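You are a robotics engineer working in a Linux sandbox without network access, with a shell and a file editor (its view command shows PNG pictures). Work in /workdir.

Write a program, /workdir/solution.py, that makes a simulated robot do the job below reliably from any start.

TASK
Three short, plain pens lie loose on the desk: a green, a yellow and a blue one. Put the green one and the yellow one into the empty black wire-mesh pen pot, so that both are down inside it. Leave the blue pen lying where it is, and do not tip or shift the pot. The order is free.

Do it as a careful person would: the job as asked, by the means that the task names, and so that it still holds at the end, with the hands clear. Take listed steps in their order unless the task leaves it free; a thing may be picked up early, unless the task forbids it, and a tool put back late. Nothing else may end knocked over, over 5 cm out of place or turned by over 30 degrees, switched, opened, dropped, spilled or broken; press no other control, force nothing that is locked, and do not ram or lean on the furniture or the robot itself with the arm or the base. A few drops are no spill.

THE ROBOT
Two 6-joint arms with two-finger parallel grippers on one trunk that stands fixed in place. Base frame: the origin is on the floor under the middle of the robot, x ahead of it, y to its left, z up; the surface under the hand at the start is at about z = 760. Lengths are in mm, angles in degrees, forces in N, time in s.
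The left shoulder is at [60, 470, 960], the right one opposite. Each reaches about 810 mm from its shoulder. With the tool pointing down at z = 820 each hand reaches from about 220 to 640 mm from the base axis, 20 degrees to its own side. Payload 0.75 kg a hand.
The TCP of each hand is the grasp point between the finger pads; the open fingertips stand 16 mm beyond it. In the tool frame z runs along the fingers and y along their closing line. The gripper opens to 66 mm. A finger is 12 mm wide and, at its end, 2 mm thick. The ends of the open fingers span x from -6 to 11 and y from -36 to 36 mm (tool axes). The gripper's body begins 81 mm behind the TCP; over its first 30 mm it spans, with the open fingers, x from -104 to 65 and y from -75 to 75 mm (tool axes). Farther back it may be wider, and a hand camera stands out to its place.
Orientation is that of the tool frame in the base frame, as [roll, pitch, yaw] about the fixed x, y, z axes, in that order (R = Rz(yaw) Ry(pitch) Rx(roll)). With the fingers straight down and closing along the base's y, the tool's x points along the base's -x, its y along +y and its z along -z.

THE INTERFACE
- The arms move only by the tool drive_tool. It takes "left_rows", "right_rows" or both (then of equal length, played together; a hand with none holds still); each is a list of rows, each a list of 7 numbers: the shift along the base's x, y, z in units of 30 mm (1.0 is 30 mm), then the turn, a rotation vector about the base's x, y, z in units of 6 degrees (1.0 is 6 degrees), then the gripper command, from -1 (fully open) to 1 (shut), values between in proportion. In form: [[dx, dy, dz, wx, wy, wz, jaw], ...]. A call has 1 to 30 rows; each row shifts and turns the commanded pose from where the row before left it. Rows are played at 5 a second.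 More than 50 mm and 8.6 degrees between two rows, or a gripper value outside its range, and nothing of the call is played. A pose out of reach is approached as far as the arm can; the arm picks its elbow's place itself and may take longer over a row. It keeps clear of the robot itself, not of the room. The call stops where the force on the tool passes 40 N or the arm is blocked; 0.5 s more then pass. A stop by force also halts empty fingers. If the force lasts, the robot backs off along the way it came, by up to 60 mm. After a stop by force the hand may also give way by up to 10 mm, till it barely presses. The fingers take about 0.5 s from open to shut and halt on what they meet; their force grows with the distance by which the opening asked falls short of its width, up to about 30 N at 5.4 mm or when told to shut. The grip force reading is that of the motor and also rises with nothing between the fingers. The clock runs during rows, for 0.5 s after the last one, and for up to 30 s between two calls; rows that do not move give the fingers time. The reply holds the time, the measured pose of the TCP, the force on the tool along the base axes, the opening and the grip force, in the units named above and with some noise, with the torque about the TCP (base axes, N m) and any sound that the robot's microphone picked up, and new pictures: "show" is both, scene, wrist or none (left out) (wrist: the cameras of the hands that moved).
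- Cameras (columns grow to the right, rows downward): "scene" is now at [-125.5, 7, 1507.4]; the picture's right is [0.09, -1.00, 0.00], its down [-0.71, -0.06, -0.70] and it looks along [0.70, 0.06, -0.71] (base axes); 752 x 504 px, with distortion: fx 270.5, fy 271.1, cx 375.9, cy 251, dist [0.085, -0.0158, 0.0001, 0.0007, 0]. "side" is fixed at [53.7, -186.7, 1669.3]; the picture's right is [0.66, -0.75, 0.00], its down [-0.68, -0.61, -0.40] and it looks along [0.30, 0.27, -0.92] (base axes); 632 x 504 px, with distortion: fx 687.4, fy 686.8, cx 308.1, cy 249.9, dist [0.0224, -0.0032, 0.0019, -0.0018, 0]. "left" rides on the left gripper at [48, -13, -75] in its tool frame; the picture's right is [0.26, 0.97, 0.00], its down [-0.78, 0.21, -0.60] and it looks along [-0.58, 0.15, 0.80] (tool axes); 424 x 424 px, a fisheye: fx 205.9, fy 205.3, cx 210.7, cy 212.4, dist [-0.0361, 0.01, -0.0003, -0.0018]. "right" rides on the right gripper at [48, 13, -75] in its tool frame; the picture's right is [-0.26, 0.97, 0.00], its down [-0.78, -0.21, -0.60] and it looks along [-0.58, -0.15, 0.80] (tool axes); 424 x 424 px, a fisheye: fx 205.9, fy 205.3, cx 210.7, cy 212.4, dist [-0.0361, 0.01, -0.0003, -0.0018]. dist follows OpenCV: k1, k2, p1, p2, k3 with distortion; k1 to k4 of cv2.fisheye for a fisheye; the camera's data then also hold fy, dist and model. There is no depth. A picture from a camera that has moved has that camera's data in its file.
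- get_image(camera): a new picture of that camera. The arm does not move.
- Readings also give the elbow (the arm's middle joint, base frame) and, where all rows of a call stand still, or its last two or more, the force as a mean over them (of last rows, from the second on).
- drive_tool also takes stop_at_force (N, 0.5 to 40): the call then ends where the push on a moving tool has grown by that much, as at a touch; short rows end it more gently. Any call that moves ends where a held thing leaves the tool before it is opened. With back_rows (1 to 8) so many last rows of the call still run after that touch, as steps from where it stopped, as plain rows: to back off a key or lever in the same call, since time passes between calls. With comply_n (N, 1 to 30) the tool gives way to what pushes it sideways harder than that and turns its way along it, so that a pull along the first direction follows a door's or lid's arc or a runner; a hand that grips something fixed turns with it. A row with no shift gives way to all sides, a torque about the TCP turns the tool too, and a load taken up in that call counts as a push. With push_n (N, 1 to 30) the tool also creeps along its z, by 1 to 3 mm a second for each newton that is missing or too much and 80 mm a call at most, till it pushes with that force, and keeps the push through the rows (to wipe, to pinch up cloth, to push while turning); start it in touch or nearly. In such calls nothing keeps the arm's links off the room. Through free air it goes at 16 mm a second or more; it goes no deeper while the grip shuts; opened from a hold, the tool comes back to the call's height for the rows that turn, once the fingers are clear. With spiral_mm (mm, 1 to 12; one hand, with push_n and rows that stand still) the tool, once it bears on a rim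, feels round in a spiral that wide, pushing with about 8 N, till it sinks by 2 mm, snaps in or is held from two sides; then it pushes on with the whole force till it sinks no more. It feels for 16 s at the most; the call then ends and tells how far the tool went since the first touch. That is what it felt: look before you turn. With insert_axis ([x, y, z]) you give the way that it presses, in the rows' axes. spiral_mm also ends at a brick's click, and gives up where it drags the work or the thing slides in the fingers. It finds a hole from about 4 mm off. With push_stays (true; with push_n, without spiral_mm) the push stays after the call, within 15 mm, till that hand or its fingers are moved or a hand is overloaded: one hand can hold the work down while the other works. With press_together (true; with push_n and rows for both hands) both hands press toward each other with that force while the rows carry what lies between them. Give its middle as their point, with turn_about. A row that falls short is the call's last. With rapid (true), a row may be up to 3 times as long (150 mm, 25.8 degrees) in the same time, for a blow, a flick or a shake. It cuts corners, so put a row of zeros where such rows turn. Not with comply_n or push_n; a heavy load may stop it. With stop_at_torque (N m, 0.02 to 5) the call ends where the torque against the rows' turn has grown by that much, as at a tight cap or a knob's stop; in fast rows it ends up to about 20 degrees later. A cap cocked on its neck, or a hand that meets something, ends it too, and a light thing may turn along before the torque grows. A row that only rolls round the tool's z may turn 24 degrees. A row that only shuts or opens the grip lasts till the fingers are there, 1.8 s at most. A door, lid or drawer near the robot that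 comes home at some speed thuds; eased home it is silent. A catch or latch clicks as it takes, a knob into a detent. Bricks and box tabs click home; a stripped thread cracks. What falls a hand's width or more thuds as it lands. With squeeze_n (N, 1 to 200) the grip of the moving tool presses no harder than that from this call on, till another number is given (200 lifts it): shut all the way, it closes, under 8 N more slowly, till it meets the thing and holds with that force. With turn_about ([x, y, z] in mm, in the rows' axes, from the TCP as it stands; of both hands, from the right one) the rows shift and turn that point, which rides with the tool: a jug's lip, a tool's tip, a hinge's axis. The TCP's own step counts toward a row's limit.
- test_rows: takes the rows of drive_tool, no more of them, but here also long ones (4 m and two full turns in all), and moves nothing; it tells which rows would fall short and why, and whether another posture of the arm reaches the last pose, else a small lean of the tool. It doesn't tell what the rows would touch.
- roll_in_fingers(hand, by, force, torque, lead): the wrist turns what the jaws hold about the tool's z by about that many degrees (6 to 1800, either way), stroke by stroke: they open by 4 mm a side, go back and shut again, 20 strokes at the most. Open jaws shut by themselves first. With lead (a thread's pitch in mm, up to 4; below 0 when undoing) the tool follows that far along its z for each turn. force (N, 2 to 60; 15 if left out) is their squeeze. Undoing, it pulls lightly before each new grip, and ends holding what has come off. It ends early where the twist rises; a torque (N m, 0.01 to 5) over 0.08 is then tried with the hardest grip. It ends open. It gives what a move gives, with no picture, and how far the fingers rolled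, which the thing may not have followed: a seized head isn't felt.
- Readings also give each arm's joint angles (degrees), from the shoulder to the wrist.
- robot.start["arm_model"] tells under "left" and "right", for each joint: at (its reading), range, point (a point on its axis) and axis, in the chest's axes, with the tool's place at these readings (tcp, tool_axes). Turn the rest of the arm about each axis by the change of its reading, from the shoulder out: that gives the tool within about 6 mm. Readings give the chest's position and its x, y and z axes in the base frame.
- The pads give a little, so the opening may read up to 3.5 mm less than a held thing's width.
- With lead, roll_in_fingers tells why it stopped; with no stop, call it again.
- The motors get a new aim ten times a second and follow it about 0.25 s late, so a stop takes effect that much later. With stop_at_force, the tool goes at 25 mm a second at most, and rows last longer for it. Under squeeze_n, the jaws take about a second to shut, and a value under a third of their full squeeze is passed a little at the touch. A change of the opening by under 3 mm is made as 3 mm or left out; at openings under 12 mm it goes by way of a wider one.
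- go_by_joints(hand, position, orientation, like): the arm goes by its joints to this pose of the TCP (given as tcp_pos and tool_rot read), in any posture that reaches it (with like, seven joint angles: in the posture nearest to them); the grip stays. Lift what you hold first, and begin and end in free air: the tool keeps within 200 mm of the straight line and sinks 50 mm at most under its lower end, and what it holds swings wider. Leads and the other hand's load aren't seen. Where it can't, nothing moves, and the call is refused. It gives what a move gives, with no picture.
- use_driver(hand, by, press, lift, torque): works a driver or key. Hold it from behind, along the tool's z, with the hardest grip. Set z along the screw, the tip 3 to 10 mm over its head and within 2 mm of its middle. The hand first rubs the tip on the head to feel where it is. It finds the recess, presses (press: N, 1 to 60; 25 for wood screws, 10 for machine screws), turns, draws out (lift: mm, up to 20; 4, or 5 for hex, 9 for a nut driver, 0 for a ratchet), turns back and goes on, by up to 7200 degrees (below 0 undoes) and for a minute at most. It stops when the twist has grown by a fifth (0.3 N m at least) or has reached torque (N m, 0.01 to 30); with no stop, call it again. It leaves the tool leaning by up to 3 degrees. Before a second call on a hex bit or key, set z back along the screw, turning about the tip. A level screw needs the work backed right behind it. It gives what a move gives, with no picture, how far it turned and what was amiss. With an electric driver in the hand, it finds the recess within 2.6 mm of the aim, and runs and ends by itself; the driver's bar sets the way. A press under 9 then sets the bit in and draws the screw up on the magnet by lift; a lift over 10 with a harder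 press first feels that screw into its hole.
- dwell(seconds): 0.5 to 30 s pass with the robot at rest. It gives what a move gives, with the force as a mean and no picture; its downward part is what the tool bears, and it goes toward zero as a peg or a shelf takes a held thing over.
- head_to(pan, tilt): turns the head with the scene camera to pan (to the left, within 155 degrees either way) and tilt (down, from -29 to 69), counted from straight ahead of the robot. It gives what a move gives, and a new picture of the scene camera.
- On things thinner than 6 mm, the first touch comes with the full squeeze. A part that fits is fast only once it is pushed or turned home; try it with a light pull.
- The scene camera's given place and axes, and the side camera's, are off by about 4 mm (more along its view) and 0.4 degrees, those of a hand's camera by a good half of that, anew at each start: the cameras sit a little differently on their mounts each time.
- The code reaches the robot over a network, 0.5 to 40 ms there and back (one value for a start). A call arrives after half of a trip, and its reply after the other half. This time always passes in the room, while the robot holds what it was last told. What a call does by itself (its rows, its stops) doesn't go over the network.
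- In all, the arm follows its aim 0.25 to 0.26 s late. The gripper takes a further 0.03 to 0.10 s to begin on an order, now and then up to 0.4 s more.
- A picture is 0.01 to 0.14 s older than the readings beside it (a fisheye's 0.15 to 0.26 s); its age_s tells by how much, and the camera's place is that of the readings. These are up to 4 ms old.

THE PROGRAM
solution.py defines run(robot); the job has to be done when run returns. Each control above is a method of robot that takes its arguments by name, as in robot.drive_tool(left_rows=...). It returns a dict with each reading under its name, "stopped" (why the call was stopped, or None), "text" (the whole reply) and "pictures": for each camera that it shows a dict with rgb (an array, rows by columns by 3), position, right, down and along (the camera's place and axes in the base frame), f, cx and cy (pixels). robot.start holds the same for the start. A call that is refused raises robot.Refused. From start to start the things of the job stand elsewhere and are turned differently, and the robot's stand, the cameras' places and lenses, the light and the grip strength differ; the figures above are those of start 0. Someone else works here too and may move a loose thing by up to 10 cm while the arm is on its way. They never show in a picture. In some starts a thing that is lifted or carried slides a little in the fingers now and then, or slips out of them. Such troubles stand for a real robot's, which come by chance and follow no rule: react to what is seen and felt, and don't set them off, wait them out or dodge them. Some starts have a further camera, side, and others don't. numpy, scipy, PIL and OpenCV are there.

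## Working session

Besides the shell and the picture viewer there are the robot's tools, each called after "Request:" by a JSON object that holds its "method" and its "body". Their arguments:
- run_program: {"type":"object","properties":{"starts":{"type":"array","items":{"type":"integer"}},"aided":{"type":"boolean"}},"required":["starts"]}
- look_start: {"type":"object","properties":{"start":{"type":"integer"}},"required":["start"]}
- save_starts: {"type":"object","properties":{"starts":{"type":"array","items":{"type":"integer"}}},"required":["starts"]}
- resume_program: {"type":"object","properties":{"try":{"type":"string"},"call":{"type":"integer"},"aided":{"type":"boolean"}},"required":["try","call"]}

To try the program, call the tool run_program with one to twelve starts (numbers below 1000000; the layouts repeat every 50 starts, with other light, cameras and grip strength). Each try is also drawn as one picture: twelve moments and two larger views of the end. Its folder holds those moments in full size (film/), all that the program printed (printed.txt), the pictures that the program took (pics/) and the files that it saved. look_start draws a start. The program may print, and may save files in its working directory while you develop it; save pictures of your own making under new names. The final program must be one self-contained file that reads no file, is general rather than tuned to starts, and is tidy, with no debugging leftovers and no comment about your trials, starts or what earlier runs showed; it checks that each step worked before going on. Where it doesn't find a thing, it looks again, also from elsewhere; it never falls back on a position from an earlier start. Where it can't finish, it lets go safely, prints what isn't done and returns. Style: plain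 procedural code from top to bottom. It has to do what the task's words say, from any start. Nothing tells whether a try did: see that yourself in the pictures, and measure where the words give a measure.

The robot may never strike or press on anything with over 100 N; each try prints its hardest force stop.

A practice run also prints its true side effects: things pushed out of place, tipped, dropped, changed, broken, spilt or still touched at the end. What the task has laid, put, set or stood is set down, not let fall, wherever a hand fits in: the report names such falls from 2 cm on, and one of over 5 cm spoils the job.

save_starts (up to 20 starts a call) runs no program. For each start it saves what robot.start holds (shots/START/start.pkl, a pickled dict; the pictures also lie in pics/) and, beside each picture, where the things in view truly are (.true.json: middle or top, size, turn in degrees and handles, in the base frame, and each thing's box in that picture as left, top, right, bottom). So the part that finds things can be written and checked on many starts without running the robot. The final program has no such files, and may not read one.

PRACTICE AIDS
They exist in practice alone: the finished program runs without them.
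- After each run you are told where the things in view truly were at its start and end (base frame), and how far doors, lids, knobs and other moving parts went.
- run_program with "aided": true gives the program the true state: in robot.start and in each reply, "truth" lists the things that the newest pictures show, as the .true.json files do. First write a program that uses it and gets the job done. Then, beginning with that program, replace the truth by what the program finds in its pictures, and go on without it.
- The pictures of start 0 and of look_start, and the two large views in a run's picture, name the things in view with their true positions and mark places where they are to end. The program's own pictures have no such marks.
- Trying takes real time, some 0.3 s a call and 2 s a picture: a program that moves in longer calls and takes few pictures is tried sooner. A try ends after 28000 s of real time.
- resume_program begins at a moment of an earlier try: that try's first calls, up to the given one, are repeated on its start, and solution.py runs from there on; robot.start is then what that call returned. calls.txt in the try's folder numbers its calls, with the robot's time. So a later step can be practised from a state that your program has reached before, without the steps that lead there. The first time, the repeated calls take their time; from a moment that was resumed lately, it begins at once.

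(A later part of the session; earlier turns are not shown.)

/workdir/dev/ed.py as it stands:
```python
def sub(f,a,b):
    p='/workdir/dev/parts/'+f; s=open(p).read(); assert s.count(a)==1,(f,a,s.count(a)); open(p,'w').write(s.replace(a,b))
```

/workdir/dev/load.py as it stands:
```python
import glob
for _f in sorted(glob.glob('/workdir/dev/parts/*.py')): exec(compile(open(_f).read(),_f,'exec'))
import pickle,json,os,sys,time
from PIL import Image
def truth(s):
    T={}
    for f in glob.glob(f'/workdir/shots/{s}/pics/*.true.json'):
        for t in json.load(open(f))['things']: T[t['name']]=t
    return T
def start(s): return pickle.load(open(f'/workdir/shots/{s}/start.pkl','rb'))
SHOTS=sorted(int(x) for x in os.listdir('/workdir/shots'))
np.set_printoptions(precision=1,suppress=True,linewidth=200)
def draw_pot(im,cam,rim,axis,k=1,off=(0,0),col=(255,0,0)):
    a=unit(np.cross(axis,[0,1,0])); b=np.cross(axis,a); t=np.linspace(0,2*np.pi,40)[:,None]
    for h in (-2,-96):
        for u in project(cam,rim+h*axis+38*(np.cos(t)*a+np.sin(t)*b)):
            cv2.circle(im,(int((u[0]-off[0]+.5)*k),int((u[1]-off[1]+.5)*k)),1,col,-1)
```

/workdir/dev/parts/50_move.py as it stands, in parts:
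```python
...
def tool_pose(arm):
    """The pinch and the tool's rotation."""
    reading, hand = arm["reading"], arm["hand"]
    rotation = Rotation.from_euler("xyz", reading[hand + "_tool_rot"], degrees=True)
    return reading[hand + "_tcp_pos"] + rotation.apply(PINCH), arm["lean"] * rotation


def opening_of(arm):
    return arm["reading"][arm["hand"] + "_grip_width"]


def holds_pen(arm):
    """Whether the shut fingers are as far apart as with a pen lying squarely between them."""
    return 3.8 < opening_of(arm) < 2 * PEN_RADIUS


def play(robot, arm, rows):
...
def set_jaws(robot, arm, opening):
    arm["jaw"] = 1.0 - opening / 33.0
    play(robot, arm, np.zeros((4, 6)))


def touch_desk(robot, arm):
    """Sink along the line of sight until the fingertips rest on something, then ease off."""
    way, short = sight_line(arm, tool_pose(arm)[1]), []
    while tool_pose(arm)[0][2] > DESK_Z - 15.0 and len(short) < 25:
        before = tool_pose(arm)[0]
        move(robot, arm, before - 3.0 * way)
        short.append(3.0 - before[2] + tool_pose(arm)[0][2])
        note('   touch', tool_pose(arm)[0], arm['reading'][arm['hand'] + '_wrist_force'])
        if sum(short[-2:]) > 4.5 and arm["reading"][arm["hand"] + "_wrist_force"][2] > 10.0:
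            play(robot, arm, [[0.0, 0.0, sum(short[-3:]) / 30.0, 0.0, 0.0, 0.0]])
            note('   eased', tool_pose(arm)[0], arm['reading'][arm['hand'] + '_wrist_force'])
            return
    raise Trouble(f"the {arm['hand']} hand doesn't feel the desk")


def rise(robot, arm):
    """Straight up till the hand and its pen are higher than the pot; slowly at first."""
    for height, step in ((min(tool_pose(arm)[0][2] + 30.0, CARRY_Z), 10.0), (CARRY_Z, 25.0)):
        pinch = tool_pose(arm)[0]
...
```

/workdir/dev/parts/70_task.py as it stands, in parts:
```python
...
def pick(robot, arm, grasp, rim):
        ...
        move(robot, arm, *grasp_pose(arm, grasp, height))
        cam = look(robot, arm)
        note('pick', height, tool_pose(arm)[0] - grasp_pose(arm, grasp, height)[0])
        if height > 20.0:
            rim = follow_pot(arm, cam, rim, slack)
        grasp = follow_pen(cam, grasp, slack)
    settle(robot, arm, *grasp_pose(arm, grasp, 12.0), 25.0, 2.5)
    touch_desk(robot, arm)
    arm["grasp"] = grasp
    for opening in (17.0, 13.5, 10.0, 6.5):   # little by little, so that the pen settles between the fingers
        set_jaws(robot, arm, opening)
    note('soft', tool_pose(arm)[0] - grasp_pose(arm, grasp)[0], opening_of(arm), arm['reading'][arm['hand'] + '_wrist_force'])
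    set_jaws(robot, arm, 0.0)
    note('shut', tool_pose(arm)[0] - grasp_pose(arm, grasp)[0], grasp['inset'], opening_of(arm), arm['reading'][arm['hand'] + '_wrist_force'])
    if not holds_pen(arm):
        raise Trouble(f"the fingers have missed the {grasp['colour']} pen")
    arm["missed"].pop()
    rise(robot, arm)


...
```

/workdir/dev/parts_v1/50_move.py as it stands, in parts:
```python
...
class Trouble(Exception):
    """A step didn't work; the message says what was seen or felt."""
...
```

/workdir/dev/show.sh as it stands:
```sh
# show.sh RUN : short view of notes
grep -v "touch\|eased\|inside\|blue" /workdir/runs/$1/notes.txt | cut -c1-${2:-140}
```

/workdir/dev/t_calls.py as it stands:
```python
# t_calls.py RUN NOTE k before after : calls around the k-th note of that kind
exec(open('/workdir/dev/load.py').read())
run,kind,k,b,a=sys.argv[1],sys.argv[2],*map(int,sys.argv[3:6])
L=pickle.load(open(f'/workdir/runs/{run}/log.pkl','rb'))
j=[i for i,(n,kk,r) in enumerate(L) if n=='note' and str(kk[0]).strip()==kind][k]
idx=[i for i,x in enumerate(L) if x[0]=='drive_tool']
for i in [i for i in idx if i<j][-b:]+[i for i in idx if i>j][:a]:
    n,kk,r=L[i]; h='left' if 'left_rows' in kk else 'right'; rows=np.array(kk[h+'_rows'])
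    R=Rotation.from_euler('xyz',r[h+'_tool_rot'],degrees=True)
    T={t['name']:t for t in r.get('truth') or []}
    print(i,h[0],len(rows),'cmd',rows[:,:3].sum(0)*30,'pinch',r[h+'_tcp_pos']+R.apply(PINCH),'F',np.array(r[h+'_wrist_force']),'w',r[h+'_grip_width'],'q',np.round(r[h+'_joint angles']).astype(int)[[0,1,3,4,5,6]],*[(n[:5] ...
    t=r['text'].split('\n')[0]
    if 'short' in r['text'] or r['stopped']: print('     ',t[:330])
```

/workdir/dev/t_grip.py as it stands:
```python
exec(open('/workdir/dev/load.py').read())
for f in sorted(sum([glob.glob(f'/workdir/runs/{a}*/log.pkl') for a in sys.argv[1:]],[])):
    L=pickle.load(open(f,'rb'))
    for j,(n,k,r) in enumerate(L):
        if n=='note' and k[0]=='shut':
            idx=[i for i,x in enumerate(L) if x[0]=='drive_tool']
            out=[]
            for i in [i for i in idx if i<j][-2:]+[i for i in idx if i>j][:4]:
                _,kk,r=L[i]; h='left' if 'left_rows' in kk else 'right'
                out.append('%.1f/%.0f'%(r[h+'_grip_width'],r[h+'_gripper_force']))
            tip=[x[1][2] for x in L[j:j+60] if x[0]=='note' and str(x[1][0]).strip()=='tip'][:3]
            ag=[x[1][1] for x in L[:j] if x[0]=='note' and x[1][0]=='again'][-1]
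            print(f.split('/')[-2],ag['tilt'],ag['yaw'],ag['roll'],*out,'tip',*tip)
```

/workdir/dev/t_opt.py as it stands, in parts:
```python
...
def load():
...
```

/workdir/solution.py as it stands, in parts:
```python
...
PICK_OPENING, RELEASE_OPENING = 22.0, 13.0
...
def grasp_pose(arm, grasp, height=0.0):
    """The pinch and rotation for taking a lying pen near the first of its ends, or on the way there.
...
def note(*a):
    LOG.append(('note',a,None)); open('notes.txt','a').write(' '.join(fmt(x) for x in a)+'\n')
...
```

```bash
cd /workdir; sh dev/show.sh 025_start55 150 | head -70; python3 dev/t_calls.py 025_start55 TROUBLE 0 5 3 green; cat runs/025_start55/printed.txt
```

```text
mount left [ 1.7 -0.8 -1.6] 0.85
mount right [-1.3  1.3  0.9] 0.89
ROUND 0
   pot [398.2 109.6 870.1] [-1.  -3.1] 0.87
   pot [400.1 103.5 858.6] [-1.6  0.7] 0.89
   pen green 0.31 ([407.2 -77.1 763.5] 75.0 18.58)
option green left inset=9.0 tilt=38.0 yaw=-30.0 roll=-8.0 cost=14.88 gap=36.3 15.0 8.78 8.78
option green right inset=9.0 tilt=38.0 yaw=0.0 roll=0.0 cost=0.0 gap=58.53 40.0 16.32 17.23
   pot [382.5 108.1 856.9] [1.9 0. ] 0.92
   pen green 0.32 ([400.3 -73.7 763.5] 75.0 20.46)
again inset=9.0 tilt=38.0 yaw=0.0 roll=0.0 cost=0.0 gap=59.93 colour=green
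pick 120.0 [-0.7 -3.5 -1.4]
   pot [383.4 105.3 859.4] [ 0.2 -0.6] 0.92
   pen green 0.35 ([398.3 -75.9 763.5] 73.5 20.13)
pick 60.0 [-2.7 -1.   0.1]
   pot [385.  108.7 850.7] [ 1.4 -0.7] 0.64
   pen green 0.37 ([397.7 -77.5 763.5] 74.0 20.19)
pick 20.0 [ 0.6  0.7 -0.6]
   pen green 0.36 ([398.9 -76.1 763.5] 73.0 19.75)
soft [ 1.6  3.9 -0.4] 6.2 (-0.5 -4.2 4.3)
shut [ 1.5  3.9 -0.6] 9.0 5.1 (-2.3 -3.7 5.8)
   tip 0.4 44.0
   pot [400.9  99.3 865. ] [-1.3 -0.3] 0.75
release heading=-120.74 tilt=35.0 fall=12.22 cost=14.67
   pot [395.  101.8 866.9] [-0.7  0.2] 0.86
put 95.0 [394.  102.1 867. ]
   tip 0.35 44.0
   offset [ 11.2  18.9 -14.7] 12.22
   pot [393.6 103.6 866.2] [0.  0.9] 0.79
put 55.0 [393.7 104.5 866. ]
   tip 0.38 44.0
   offset [ 11.2  18.9 -14.7] 12.22
   pot [392.8 106.  864.2] [-0.7  0.4] 0.79
put 22.0 [392.5 106.2 864.2]
down [-0.4 -1.4  1.8] [394.3 105.2 864.4] 0.56
ROUND 1
   pot [391.2  92.8 868.1] [1.1 4.4] 0.77
   pot [404.7  97.3 864.8] [0.4 0.8] 0.79
   pen yellow 0.47 ([410.2 182.5 763.5] 77.0 -14.17)
option yellow left inset=9.0 tilt=32.0 yaw=-30.0 roll=-8.0 cost=16.75 gap=19.85 20.0 12.03 12.03
   pot [418.4 112.1 862.7] [0.5 1. ] 0.76
   pen yellow 0.46 ([422.9 198.8 763.5] 77.5 -13.67)
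again inset=9.0 tilt=32.0 yaw=-20.0 roll=-8.0 cost=13.65 gap=16.02 colour=yellow
pick 120.0 [-2.4  1.6 -1.3]
   pot [422.1 113.2 859.2] [ 0.8 -0.3] 0.82
   pen yellow 0.51 ([425.5 196.7 763.5] 77.0 -13.06)
pick 60.0 [-0.4 -0.3 -2.4]
   pot [420.7 107.1 857.8] [-0.4 -1.6] 0.8
   pen yellow 0.54 ([423.2 192.8 763.5] 77.0 -12.73)
pick 20.0 [-1.3 -1.1 -1.2]
   pen yellow 0.5 ([419.3 192.2 763.5] 77.5 -12.55)
soft [2.1 0.5 4. ] 6.6 (0.3 -0.4 2.2)
shut [2.1 0.5 4. ] 9.0 5.1 (0.0 -0.3 3.0)
   tip 0.58 51.0
   pot [402.8  92.8 850.2] [ 0.1 -0.2] 0.56
release heading=132.25 tilt=20.0 fall=10.48 cost=10.48
   pot [392.4  99.9 865.1] [-1.1  0.7] 0.79
put 95.0 [390.9 100.9 865.8]
   tip 0.57 51.0
   offset [ 12.1 -13.3 -25.7] 10.48
   pot [393.5 101.2 865.3] [ 0.9 -0.9] 0.67
put 55.0 [394.3 100.3 865. ]
   tip 0.59 50.0
   offset [ 11.4 -12.6 -25.4] 10.11
   pot [395.4 100.2 864.3] [-0.1 -0.6] 0.7
put 22.0 [395.3  99.9 864.2]
down [-1.1  2.8 -1.7] [397.1 100.7 863.9] 0.55
ROUND 2
   pot [393.  103.6 866.6] [ 0.1 -0.2] 0.84
   pot [402.9  93.9 864.3] [-0.3  1.5] 0.82
204 l 11 cmd [-117.4  169.6   26.6] pinch [331.2 329.5 993.2] F [11.6 -6.4  1.2] w 13.3 q [ 24 -10 111   5  78  -8] ('green', [409.0, 121.0, 803.0], 763.0) ('pen p', [399.0, 99.0, 809.0], 760.0)
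205 r 19 cmd [ 97.5 389.7 -21.7] pinch [429.7  64.2 975.5] F [-15.8 -21.5  -6.3] w 13.3 q [55 38 54  1 54 -2] ('green', [409.0, 121.0, 803.0], 763.0) ('pen p', [399.0, 99.0, 809.0], 760.0)
211 r 19 cmd [ -97.1 -391.7   24.4] pinch [ 331.  -326.7 1001.8] F [12.5  7.1  2.6] w 13.3 q [ 26 -12 112   3  76  -4] ('green', [409.0, 121.0, 803.0], 763.0) ('pen p', [399.0, 99.0, 809.0], 760.0)
212 l 4 cmd [0. 0. 0.] pinch [329.7 330.9 992.9] F [ 9.8 -4.   1.9] w 22.2 q [ 24 -10 112   5  78  -8] ('green', [409.0, 121.0, 803.0], 763.0) ('pen p', [399.0, 99.0, 809.0], 760.0)
213 l 24 cmd [146.8 -40.4 -39.5] pinch [472.7 285.4 958.8] F [-12.    1.1  -1.2] w 22.2 q [ 6 25 82 41 87 69] ('green', [409.0, 121.0, 803.0], 763.0) ('pen p', [399.0, 99.0, 809.0], 760.0)
218 l 24 cmd [-147.9   37.7   39.4] pinch [329.7 329.5 993.1] F [13.  -4.9  2.6] w 22.2 q [ 24  -8 109   5  81  -8] ('green', [409.0, 121.0, 803.0], 763.0) ('pen p', [399.0, 99.0, 809.0], 760.0)
221 l 11 cmd [  63.9 -200.6  -24.7] pinch [394.5 130.3 971.6] F [-9.1  9.  -1.1] w 22.2 q [43  9 96  7 53 -6] ('green', [409.0, 121.0, 803.0], 763.0) ('pen p', [399.0, 99.0, 809.0], 760.0)
226 l 11 cmd [-63.6 201.3  24.4] pinch [330.7 327.9 992. ] F [ 8.6 -4.8 -0.2] w 22.2 q [ 24 -10 111   5  78  -7] ('green', [409.0, 121.0, 803.0], 763.0) ('pen p', [399.0, 99.0, 809.0], 760.0)
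Looking again: the green pen isn't seen where it was.
Done: the green and the yellow pen are in the pot.
```

```bash
cd /workdir; sh dev/show.sh 025_start55 150 | tail -n +70 | head -60; ls runs/025_start55; cat runs/025_start55/calls.txt | tail -30 | cut -c1-160; cat runs/025_start55/*.txt | grep -i "moved\|someone" | head
```

```text
   pot [402.9  93.9 864.3] [-0.3  1.5] 0.82
   pen green 0.07 None
   pot [394.3 103.2 866.7] [ 0.3 -0.9] 0.84
   pen green 0.38 ([429.2 192.9 763.5] 75.0 -109.68)
option green left inset=9.0 tilt=38.0 yaw=0.0 roll=0.0 cost=9.59 gap=22.67 15.0 8.78 8.78
   pot [424.2 100.  860.8] [ 0.7 -1.4] 0.85
   pen green 0.15 ([415.4  61.  763.5] 44.0 73.42)
TROUBLE the green pen isn't seen where it was
ROUND 3
   pot [397.6 100.  864.6] [-0.8  1.2] 0.78
calls.txt
film
film.png
log.pkl
notes.txt
pics
printed.txt
solution.py
92 168.2 s drive_tool
93 168.2 s get_image
94 170.4 s drive_tool
95 170.4 s get_image
96 172.6 s drive_tool
97 172.6 s get_image
98 175.9 s drive_tool
99 175.9 s get_image
100 178.0 s drive_tool
101 179.7 s drive_tool
102 181.4 s drive_tool
103 184.6 s drive_tool
104 185.6 s head_to
105 190.6 s drive_tool
106 190.6 s get_image
107 196.7 s drive_tool
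108 199.5 s drive_tool
109 199.5 s get_image
110 203.7 s drive_tool
111 208.0 s drive_tool
112 208.0 s get_image
113 214.6 s drive_tool
114 216.1 s drive_tool
115 221.5 s drive_tool
116 221.5 s get_image
117 227.7 s drive_tool
118 228.7 s head_to
119 232.4 s drive_tool
120 232.5 s get_image
121 236.3 s drive_tool
```

```bash
cd /workdir; python3 - <<'E'
exec(open('/workdir/dev/load.py').read())
L=pickle.load(open('runs/025_start60/log.pkl','rb'))
for i in range(150,185):
    n,k,r=L[i]
    if n=='note': print(i,'note',*[str(x)[:80] for x in k]); continue
    if n=='drive_tool':
        h='left' if 'left_rows' in k else 'right'
        print(i,n,len(k[h+'_rows']),k[h+'_rows'][-1][-1],r['stopped'],r[h+'_grip_width'],r[h+'_gripper_force'])
    else: print(i,n)
E
```

```text
150 note    touch [348.1 111.5 760.1] [-7.8, 11.1, 13.5]
151 drive_tool 3 0.33333333333333337 None 22.4 1.9
152 note    touch [348.6 110.4 759.5] [-10.0, 11.1, 17.8]
153 drive_tool 1 0.33333333333333337 None 21.8 0.0
154 note    eased [348.6 109.9 759.9] [-6.8, 6.9, 9.6]
155 drive_tool 4 0.48484848484848486 None 17.0 0.5
156 drive_tool 4 0.5909090909090908 None 14.6 1.7
157 drive_tool 4 0.696969696969697 None 9.4 0.2
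158 drive_tool 4 0.803030303030303 stopped in row 3 (left hand): the held thing left the tool; the commanded pose is now the measured one 6.2 2.0
159 note STOPPED stopped in row 3 (left hand): the held thing left the tool; the commanded pose i
160 note TROUBLE the left arm stopped: stopped in row 3 (left hand): the held thing left the tool
161 drive_tool 4 1.0 None 5.2 33.2
162 drive_tool 6 1.0 None 5.2 33.3
163 drive_tool 9 1.0 None 5.2 33.1
164 drive_tool 30 1.0 None 5.2 32.8
165 drive_tool 10 1.0 None 5.2 33.5
166 head_to
167 note ROUND 2
168 drive_tool 15 0.6060606060606061 None 13.2 0.1
169 get_image
170 note    pot [406.4  -1.7 861. ] [-0.   0.5] 0.774321949476498
171 note    inside green [614, 557, 503, 439, 378]
172 drive_tool 15 0.6060606060606061 None 13.2 0.0
173 drive_tool 15 1.0 None 5.2 32.9
174 get_image
175 note    tip 0.5740471 41.0
176 note    pot [405.7  -4.3 867.1] [-2.2 -1.6] 0.6181184598978283
177 note release {'heading': np.float64(125.61820655691564), 'tilt': np.float64(15.0), 'fall': np
178 drive_tool 4 1.0 None 5.2 33.5
179 get_image
180 note    pot [400.3  -7.3 865.4] [0.2 1.5] 0.6284899100455058
181 note put 95.0 [400.7  -4.8 865.6]
182 note    tip 0.5230069 41.0
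183 note    offset [  7.   -9.8 -26.4] 6.748473455695233
184 drive_tool 6 1.0 None 5.2 33.4
```

```bash
cd /workdir; for r in 023 024 025; do python3 dev/t_grip.py $r; done | cut -c1-200; grep -h inside runs/025_start5[45]/notes.txt
```

```text
023_start10 38.0 0.0 0.0 5.9/7 5.4/33 5.4/33 5.4/33 5.4/33 5.4/33 tip 49.0 49.0 49.0
023_start10 32.0 -10.0 0.0 5.7/8 5.1/33 5.1/33 5.1/33 5.1/32 5.1/33 tip 49.0 50.0 50.0
023_start12 38.0 0.0 0.0 6.0/7 5.3/34 5.3/33 5.3/33 5.3/34 5.3/34 tip 46.0 46.0 46.0
023_start12 38.0 0.0 0.0 6.0/8 5.3/33 5.3/32 5.3/34 5.3/33 5.3/33 tip 49.0 50.0 50.0
023_start14 38.0 0.0 0.0 5.9/8 5.3/33 5.3/33 5.3/32 5.3/33 5.3/33 tip 46.0 47.0 47.0
023_start14 38.0 0.0 0.0 5.7/9 5.2/33 5.2/33 5.2/33 5.2/33 5.2/33 tip 49.0 50.0 49.0
023_start15 32.0 0.0 0.0 6.0/6 6.0/6 6.0/5 6.0/5 6.0/5 6.0/6 tip 53.0 53.0 54.0
023_start15 32.0 0.0 0.0 6.0/9 5.3/33 5.3/33 5.3/33 5.3/33 5.3/33 tip 52.0 52.0 52.0
023_start16 38.0 10.0 0.0 5.8/9 5.3/33 5.3/33 5.3/33 5.3/33 5.3/33 tip 51.0 51.0 50.0
023_start16 38.0 0.0 0.0 6.0/9 5.4/33 5.4/33 5.4/33 5.3/33 5.3/33 tip 50.0 50.0 51.0
023_start17 38.0 30.0 8.0 6.5/7 6.2/6 6.0/5 6.0/4 6.0/4 6.0/5 tip 48.0 47.0 48.0
023_start17 38.0 10.0 0.0 6.0/7 5.3/33 5.3/33 5.3/33 5.3/33 5.3/33 tip 50.0 50.0 50.0
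023_start18 38.0 10.0 0.0 5.8/8 5.1/32 5.1/33 5.1/33 5.1/34 5.1/33 tip 50.0 51.0 50.0
023_start18 32.0 0.0 0.0 6.1/8 5.4/33 5.4/34 5.4/33 5.4/33 5.4/33 tip 54.0 54.0 55.0
023_start19 38.0 0.0 0.0 5.9/9 5.5/27 5.2/27 5.2/27 5.2/27 5.2/27 tip 50.0 50.0 50.0
023_start19 38.0 0.0 0.0 5.9/9 5.2/27 5.2/27 5.2/26 5.2/27 5.2/27 tip 51.0 50.0 50.0
023_start2 38.0 0.0 0.0 5.6/8 5.2/33 5.2/33 5.2/33 5.2/33 5.2/33 tip 49.0 49.0 49.0
023_start2 32.0 -30.0 -8.0 7.6/12 7.6/12 0.0/26 0.0/26 12.8/0 12.8/0 tip
023_start2 38.0 -20.0 -8.0 6.0/8 5.2/33 5.2/33 5.2/33 5.2/33 5.2/33 tip 46.0 47.0 46.0
023_start8 38.0 0.0 0.0 5.9/7 5.2/33 5.2/33 5.2/33 5.2/34 5.2/33 tip 50.0 50.0 50.0
023_start8 32.0 0.0 0.0 6.3/5 6.3/5 6.3/5 6.3/5 6.3/5 6.3/5 tip 54.0 54.0 54.0
024_start15 38.0 0.0 0.0 5.8/9 5.2/34 5.2/33 5.2/33 5.2/33 5.2/33 tip 49.0 48.0 48.0
024_start15 32.0 0.0 0.0 5.9/8 5.2/33 5.2/33 5.2/33 5.2/33 5.2/33 tip 50.0 50.0 51.0
024_start17 38.0 30.0 8.0 5.8/8 5.0/33 5.0/33 5.0/33 5.0/33 5.0/32 tip 48.0 48.0 48.0
024_start17 38.0 10.0 0.0 6.0/8 5.3/33 5.3/33 5.3/33 5.3/33 5.3/33 tip 51.0 52.0 51.0
024_start52 38.0 0.0 0.0 6.2/6 6.2/6 6.2/6 13.2/0 13.2/0 13.2/0 tip
024_start52 32.0 -30.0 -8.0 6.7/5 6.7/5 6.7/5 12.6/0 12.6/0 12.6/0 tip
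024_start52 38.0 -10.0 0.0 5.9/5 5.9/5 5.9/5 12.9/0 12.9/0 12.9/0 tip
024_start52 38.0 -30.0 -8.0 5.6/8 5.0/33 5.0/33 5.0/33 5.0/33 5.0/33 tip 47.0 47.0 47.0
024_start52 38.0 -10.0 0.0 5.9/9 5.3/33 5.3/32 5.3/33 5.3/33 5.3/34 tip 46.0 46.0 46.0
024_start53 38.0 0.0 0.0 5.8/8 5.3/33 5.3/33 5.3/33 5.3/33 5.3/33 tip 50.0 51.0 50.0
024_start53 38.0 0.0 0.0 5.8/9 5.3/32 5.3/34 5.3/33 5.3/33 5.3/33 tip 49.0 48.0 48.0
024_start56 38.0 0.0 0.0 6.0/7 5.3/33 5.3/33 5.3/33 5.3/33 5.3/33 tip 44.0 45.0 45.0
024_start56 38.0 0.0 0.0 6.0/9 5.3/32 5.3/33 5.3/33 5.3/33 5.3/33 tip 49.0 49.0 50.0
024_start57 38.0 0.0 0.0 5.8/8 5.2/32 5.2/32 5.2/32 5.2/32 5.2/32 tip 49.0 49.0 49.0
024_start57 38.0 -10.0 8.0 6.0/4 6.0/4 6.0/5 13.0/0 13.0/0 13.0/0 tip
024_start57 38.0 0.0 8.0 5.8/6 5.2/32 5.2/32 5.2/32 5.2/32 5.2/32 tip 50.0 49.0 50.0
024_start59 38.0 0.0 0.0 6.0/8 5.5/20 5.5/20 5.5/20 5.5/20 5.5/20 tip 50.0 51.0 50.0
024_start59 38.0 0.0 0.0 6.0/8 5.7/20 5.7/20 5.5/21 5.5/20 5.5/20 tip 44.0 43.0 44.0
024_start8 38.0 0.0 0.0 6.1/9 5.2/33 5.2/33 5.2/33 5.2/33 5.2/33 tip 49.0 49.0 49.0
024_start8 32.0 0.0 0.0 5.9/9 5.2/33 5.2/33 5.2/33 5.2/33 5.2/33 tip 52.0 51.0 52.0
025_start2 38.0 0.0 0.0 6.4/0 5.2/33 5.2/33 5.2/33 5.2/33 5.2/33 tip 47.0 48.0 48.0
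025_start2 32.0 -30.0 -8.0 7.2/11 6.4/8 6.0/6 6.0/7 6.0/7 6.0/6 tip 52.0 51.0 51.0
025_start51 38.0 0.0 0.0 6.7/1 5.3/30 5.3/30 5.3/30 5.3/30 5.3/30 tip 38.0 38.0 38.0
025_start51 38.0 0.0 0.0 6.7/1 5.3/29 5.3/30 5.3/29 5.3/30 5.3/30 tip 46.0 46.0 47.0
025_start52 38.0 0.0 0.0 6.7/2 5.3/33 5.3/33 5.3/33 5.3/34 5.3/34 tip 48.0 48.0 49.0
025_start52 32.0 -30.0 -8.0 7.8/8 7.0/4 6.7/3 5.0/34 0.0/16 0.0/17 tip
025_start52 20.0 -10.0 0.0 6.2/2 5.3/34 5.3/33 5.3/33 5.3/32 5.3/33 tip 72.0 72.0 71.0
025_start54 38.0 0.0 0.0 6.5/1 5.2/30 5.2/29 5.2/31 5.2/29 5.2/30 tip 52.0 52.0 52.0
025_start54 38.0 0.0 0.0 6.8/0 5.2/30 5.2/30 5.2/30 5.2/30 5.2/30 tip 48.0 48.0 48.0
025_start55 38.0 0.0 0.0 6.2/0 5.1/33 5.1/33 5.1/33 5.1/33 5.1/33 tip 44.0 44.0 44.0
025_start55 32.0 -20.0 -8.0 6.6/0 5.1/33 5.1/33 5.1/32 5.1/33 5.1/33 tip 51.0 51.0 50.0
025_start57 38.0 0.0 0.0 6.6/0 5.2/32 5.2/32 5.2/32 5.2/32 5.2/31 tip 47.0 47.0 46.0
025_start57 38.0 -10.0 8.0 7.0/0 5.2/32 5.2/32 5.2/32 5.2/32 5.2/32 tip 48.0 48.0 48.0
025_start60 38.0 0.0 0.0 6.4/0 5.2/33 5.2/33 5.2/33 5.2/33 5.2/33 tip 50.0 50.0 50.0
025_start62 38.0 0.0 0.0 6.2/0 5.3/32 5.3/33 5.3/33 5.3/33 5.3/33 tip 52.0 52.0 52.0
025_start62 38.0 0.0 0.0 6.8/0 5.3/33 5.3/33 5.3/34 5.3/33 5.3/33 tip 49.0 49.0 49.0
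   inside green (0 0 0 0 0)
   inside yellow (148 0 0 0 0)
   inside green (796 721 671 598 536)
   inside yellow (1 0 0 0 0)
   inside green (688 623 572 521 459)
   inside yellow (357 268 246 219 197)
   inside green (0 0 0 0 0)
   inside yellow (386 72 10 0 0)
   inside green (210 179 159 133 115)
   inside yellow (95 1 0 0 0)
   inside green (38 29 23 15 8)
   inside yellow (1494 1066 957 855 788)
   inside green (185 161 141 118 97)
   inside yellow (809 734 681 623 570)
```

```bash
cd /workdir; cp -r dev/parts dev/parts_v4; python3 - <<'E'
exec(open('dev/ed.py').read())
sub('dev/parts/50_move.py','''    arm["jaw"] = 1.0 - opening / 33.0
    play(robot, arm, np.zeros((4, 6)))
''','''    arm["jaw"] = 1.0 - opening / 33.0
    try:
        play(robot, arm, np.zeros((4, 6)))
    except Trouble:   # a pen that shifts between the fingers ends the call early
        play(robot, arm, np.zeros((4, 6)))


def grip(robot, arm):
    """Shut the fingers round a lying pen; whether they hold it squarely and firmly.

    They shut little by little, so that the pen swings into line. If they have met
    it askew their hold stays weak, and they take it anew.
    """
    for openings in ((17.0, 13.5, 10.0, 6.5, 0.0), (11.0, 0.0), (11.0, 0.0)):
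        for opening in openings:
            set_jaws(robot, arm, opening)
        note('   grip', opening_of(arm), arm["reading"][arm["hand"] + "_gripper_force"])
        if holds_pen(arm) and arm["reading"][arm["hand"] + "_gripper_force"] > 12.0:
            return True
    set_jaws(robot, arm, PICK_OPENING)
    return False
''')
s=open('dev/parts/70_task.py').read()
a=s.index('    arm["grasp"] = grasp\n    for opening in'); b=s.index('    arm["missed"].pop()')
s=s[:a]+'''    if not grip(robot, arm):
        raise Trouble(f"the fingers have missed the {grasp['colour']} pen")
    note('shut', tool_pose(arm)[0] - grasp_pose(arm, grasp)[0], grasp['inset'], opening_of(arm), arm['reading'][arm['hand'] + '_wrist_force'])
    arm["grasp"] = grasp
'''+s[b:]
open('dev/parts/70_task.py','w').write(s)
E
cat dev/ed.py; sh dev/build.sh; grep -n "def pick" -A32 solution.py | tail -14
```

```text
def sub(f,a,b):
    p='/workdir/dev/parts/'+f; s=open(p).read(); assert s.count(a)==1,(f,a,s.count(a)); open(p,'w').write(s.replace(a,b))
764-            rim = follow_pot(arm, cam, rim, slack)
765-        grasp = follow_pen(cam, grasp, slack)
766-    settle(robot, arm, *grasp_pose(arm, grasp, 12.0), 25.0, 2.5)
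767-    touch_desk(robot, arm)
768-    arm["grasp"] = grasp
769-    for opening in (17.0, 13.5, 10.0, 6.5):   # little by little, so that the pen settles between the fingers
770-        set_jaws(robot, arm, opening)
771-    note('soft', tool_pose(arm)[0] - grasp_pose(arm, grasp)[0], opening_of(arm), arm['reading'][arm['hand'] + '_wrist_force'])
772-    set_jaws(robot, arm, 0.0)
773-    note('shut', tool_pose(arm)[0] - grasp_pose(arm, grasp)[0], grasp['inset'], opening_of(arm), arm['reading'][arm['hand'] + '_wrist_force'])
774-    if not holds_pen(arm):
775-        raise Trouble(f"the fingers have missed the {grasp['colour']} pen")
776-    arm["missed"].pop()
777-    rise(robot, arm)Traceback (most recent call last):
  File "<stdin>", line 2, in <module>
  File "<string>", line 2, in sub
FileNotFoundError: [Errno 2] No such file or directory: '/workdir/dev/parts/dev/parts/50_move.py'
```

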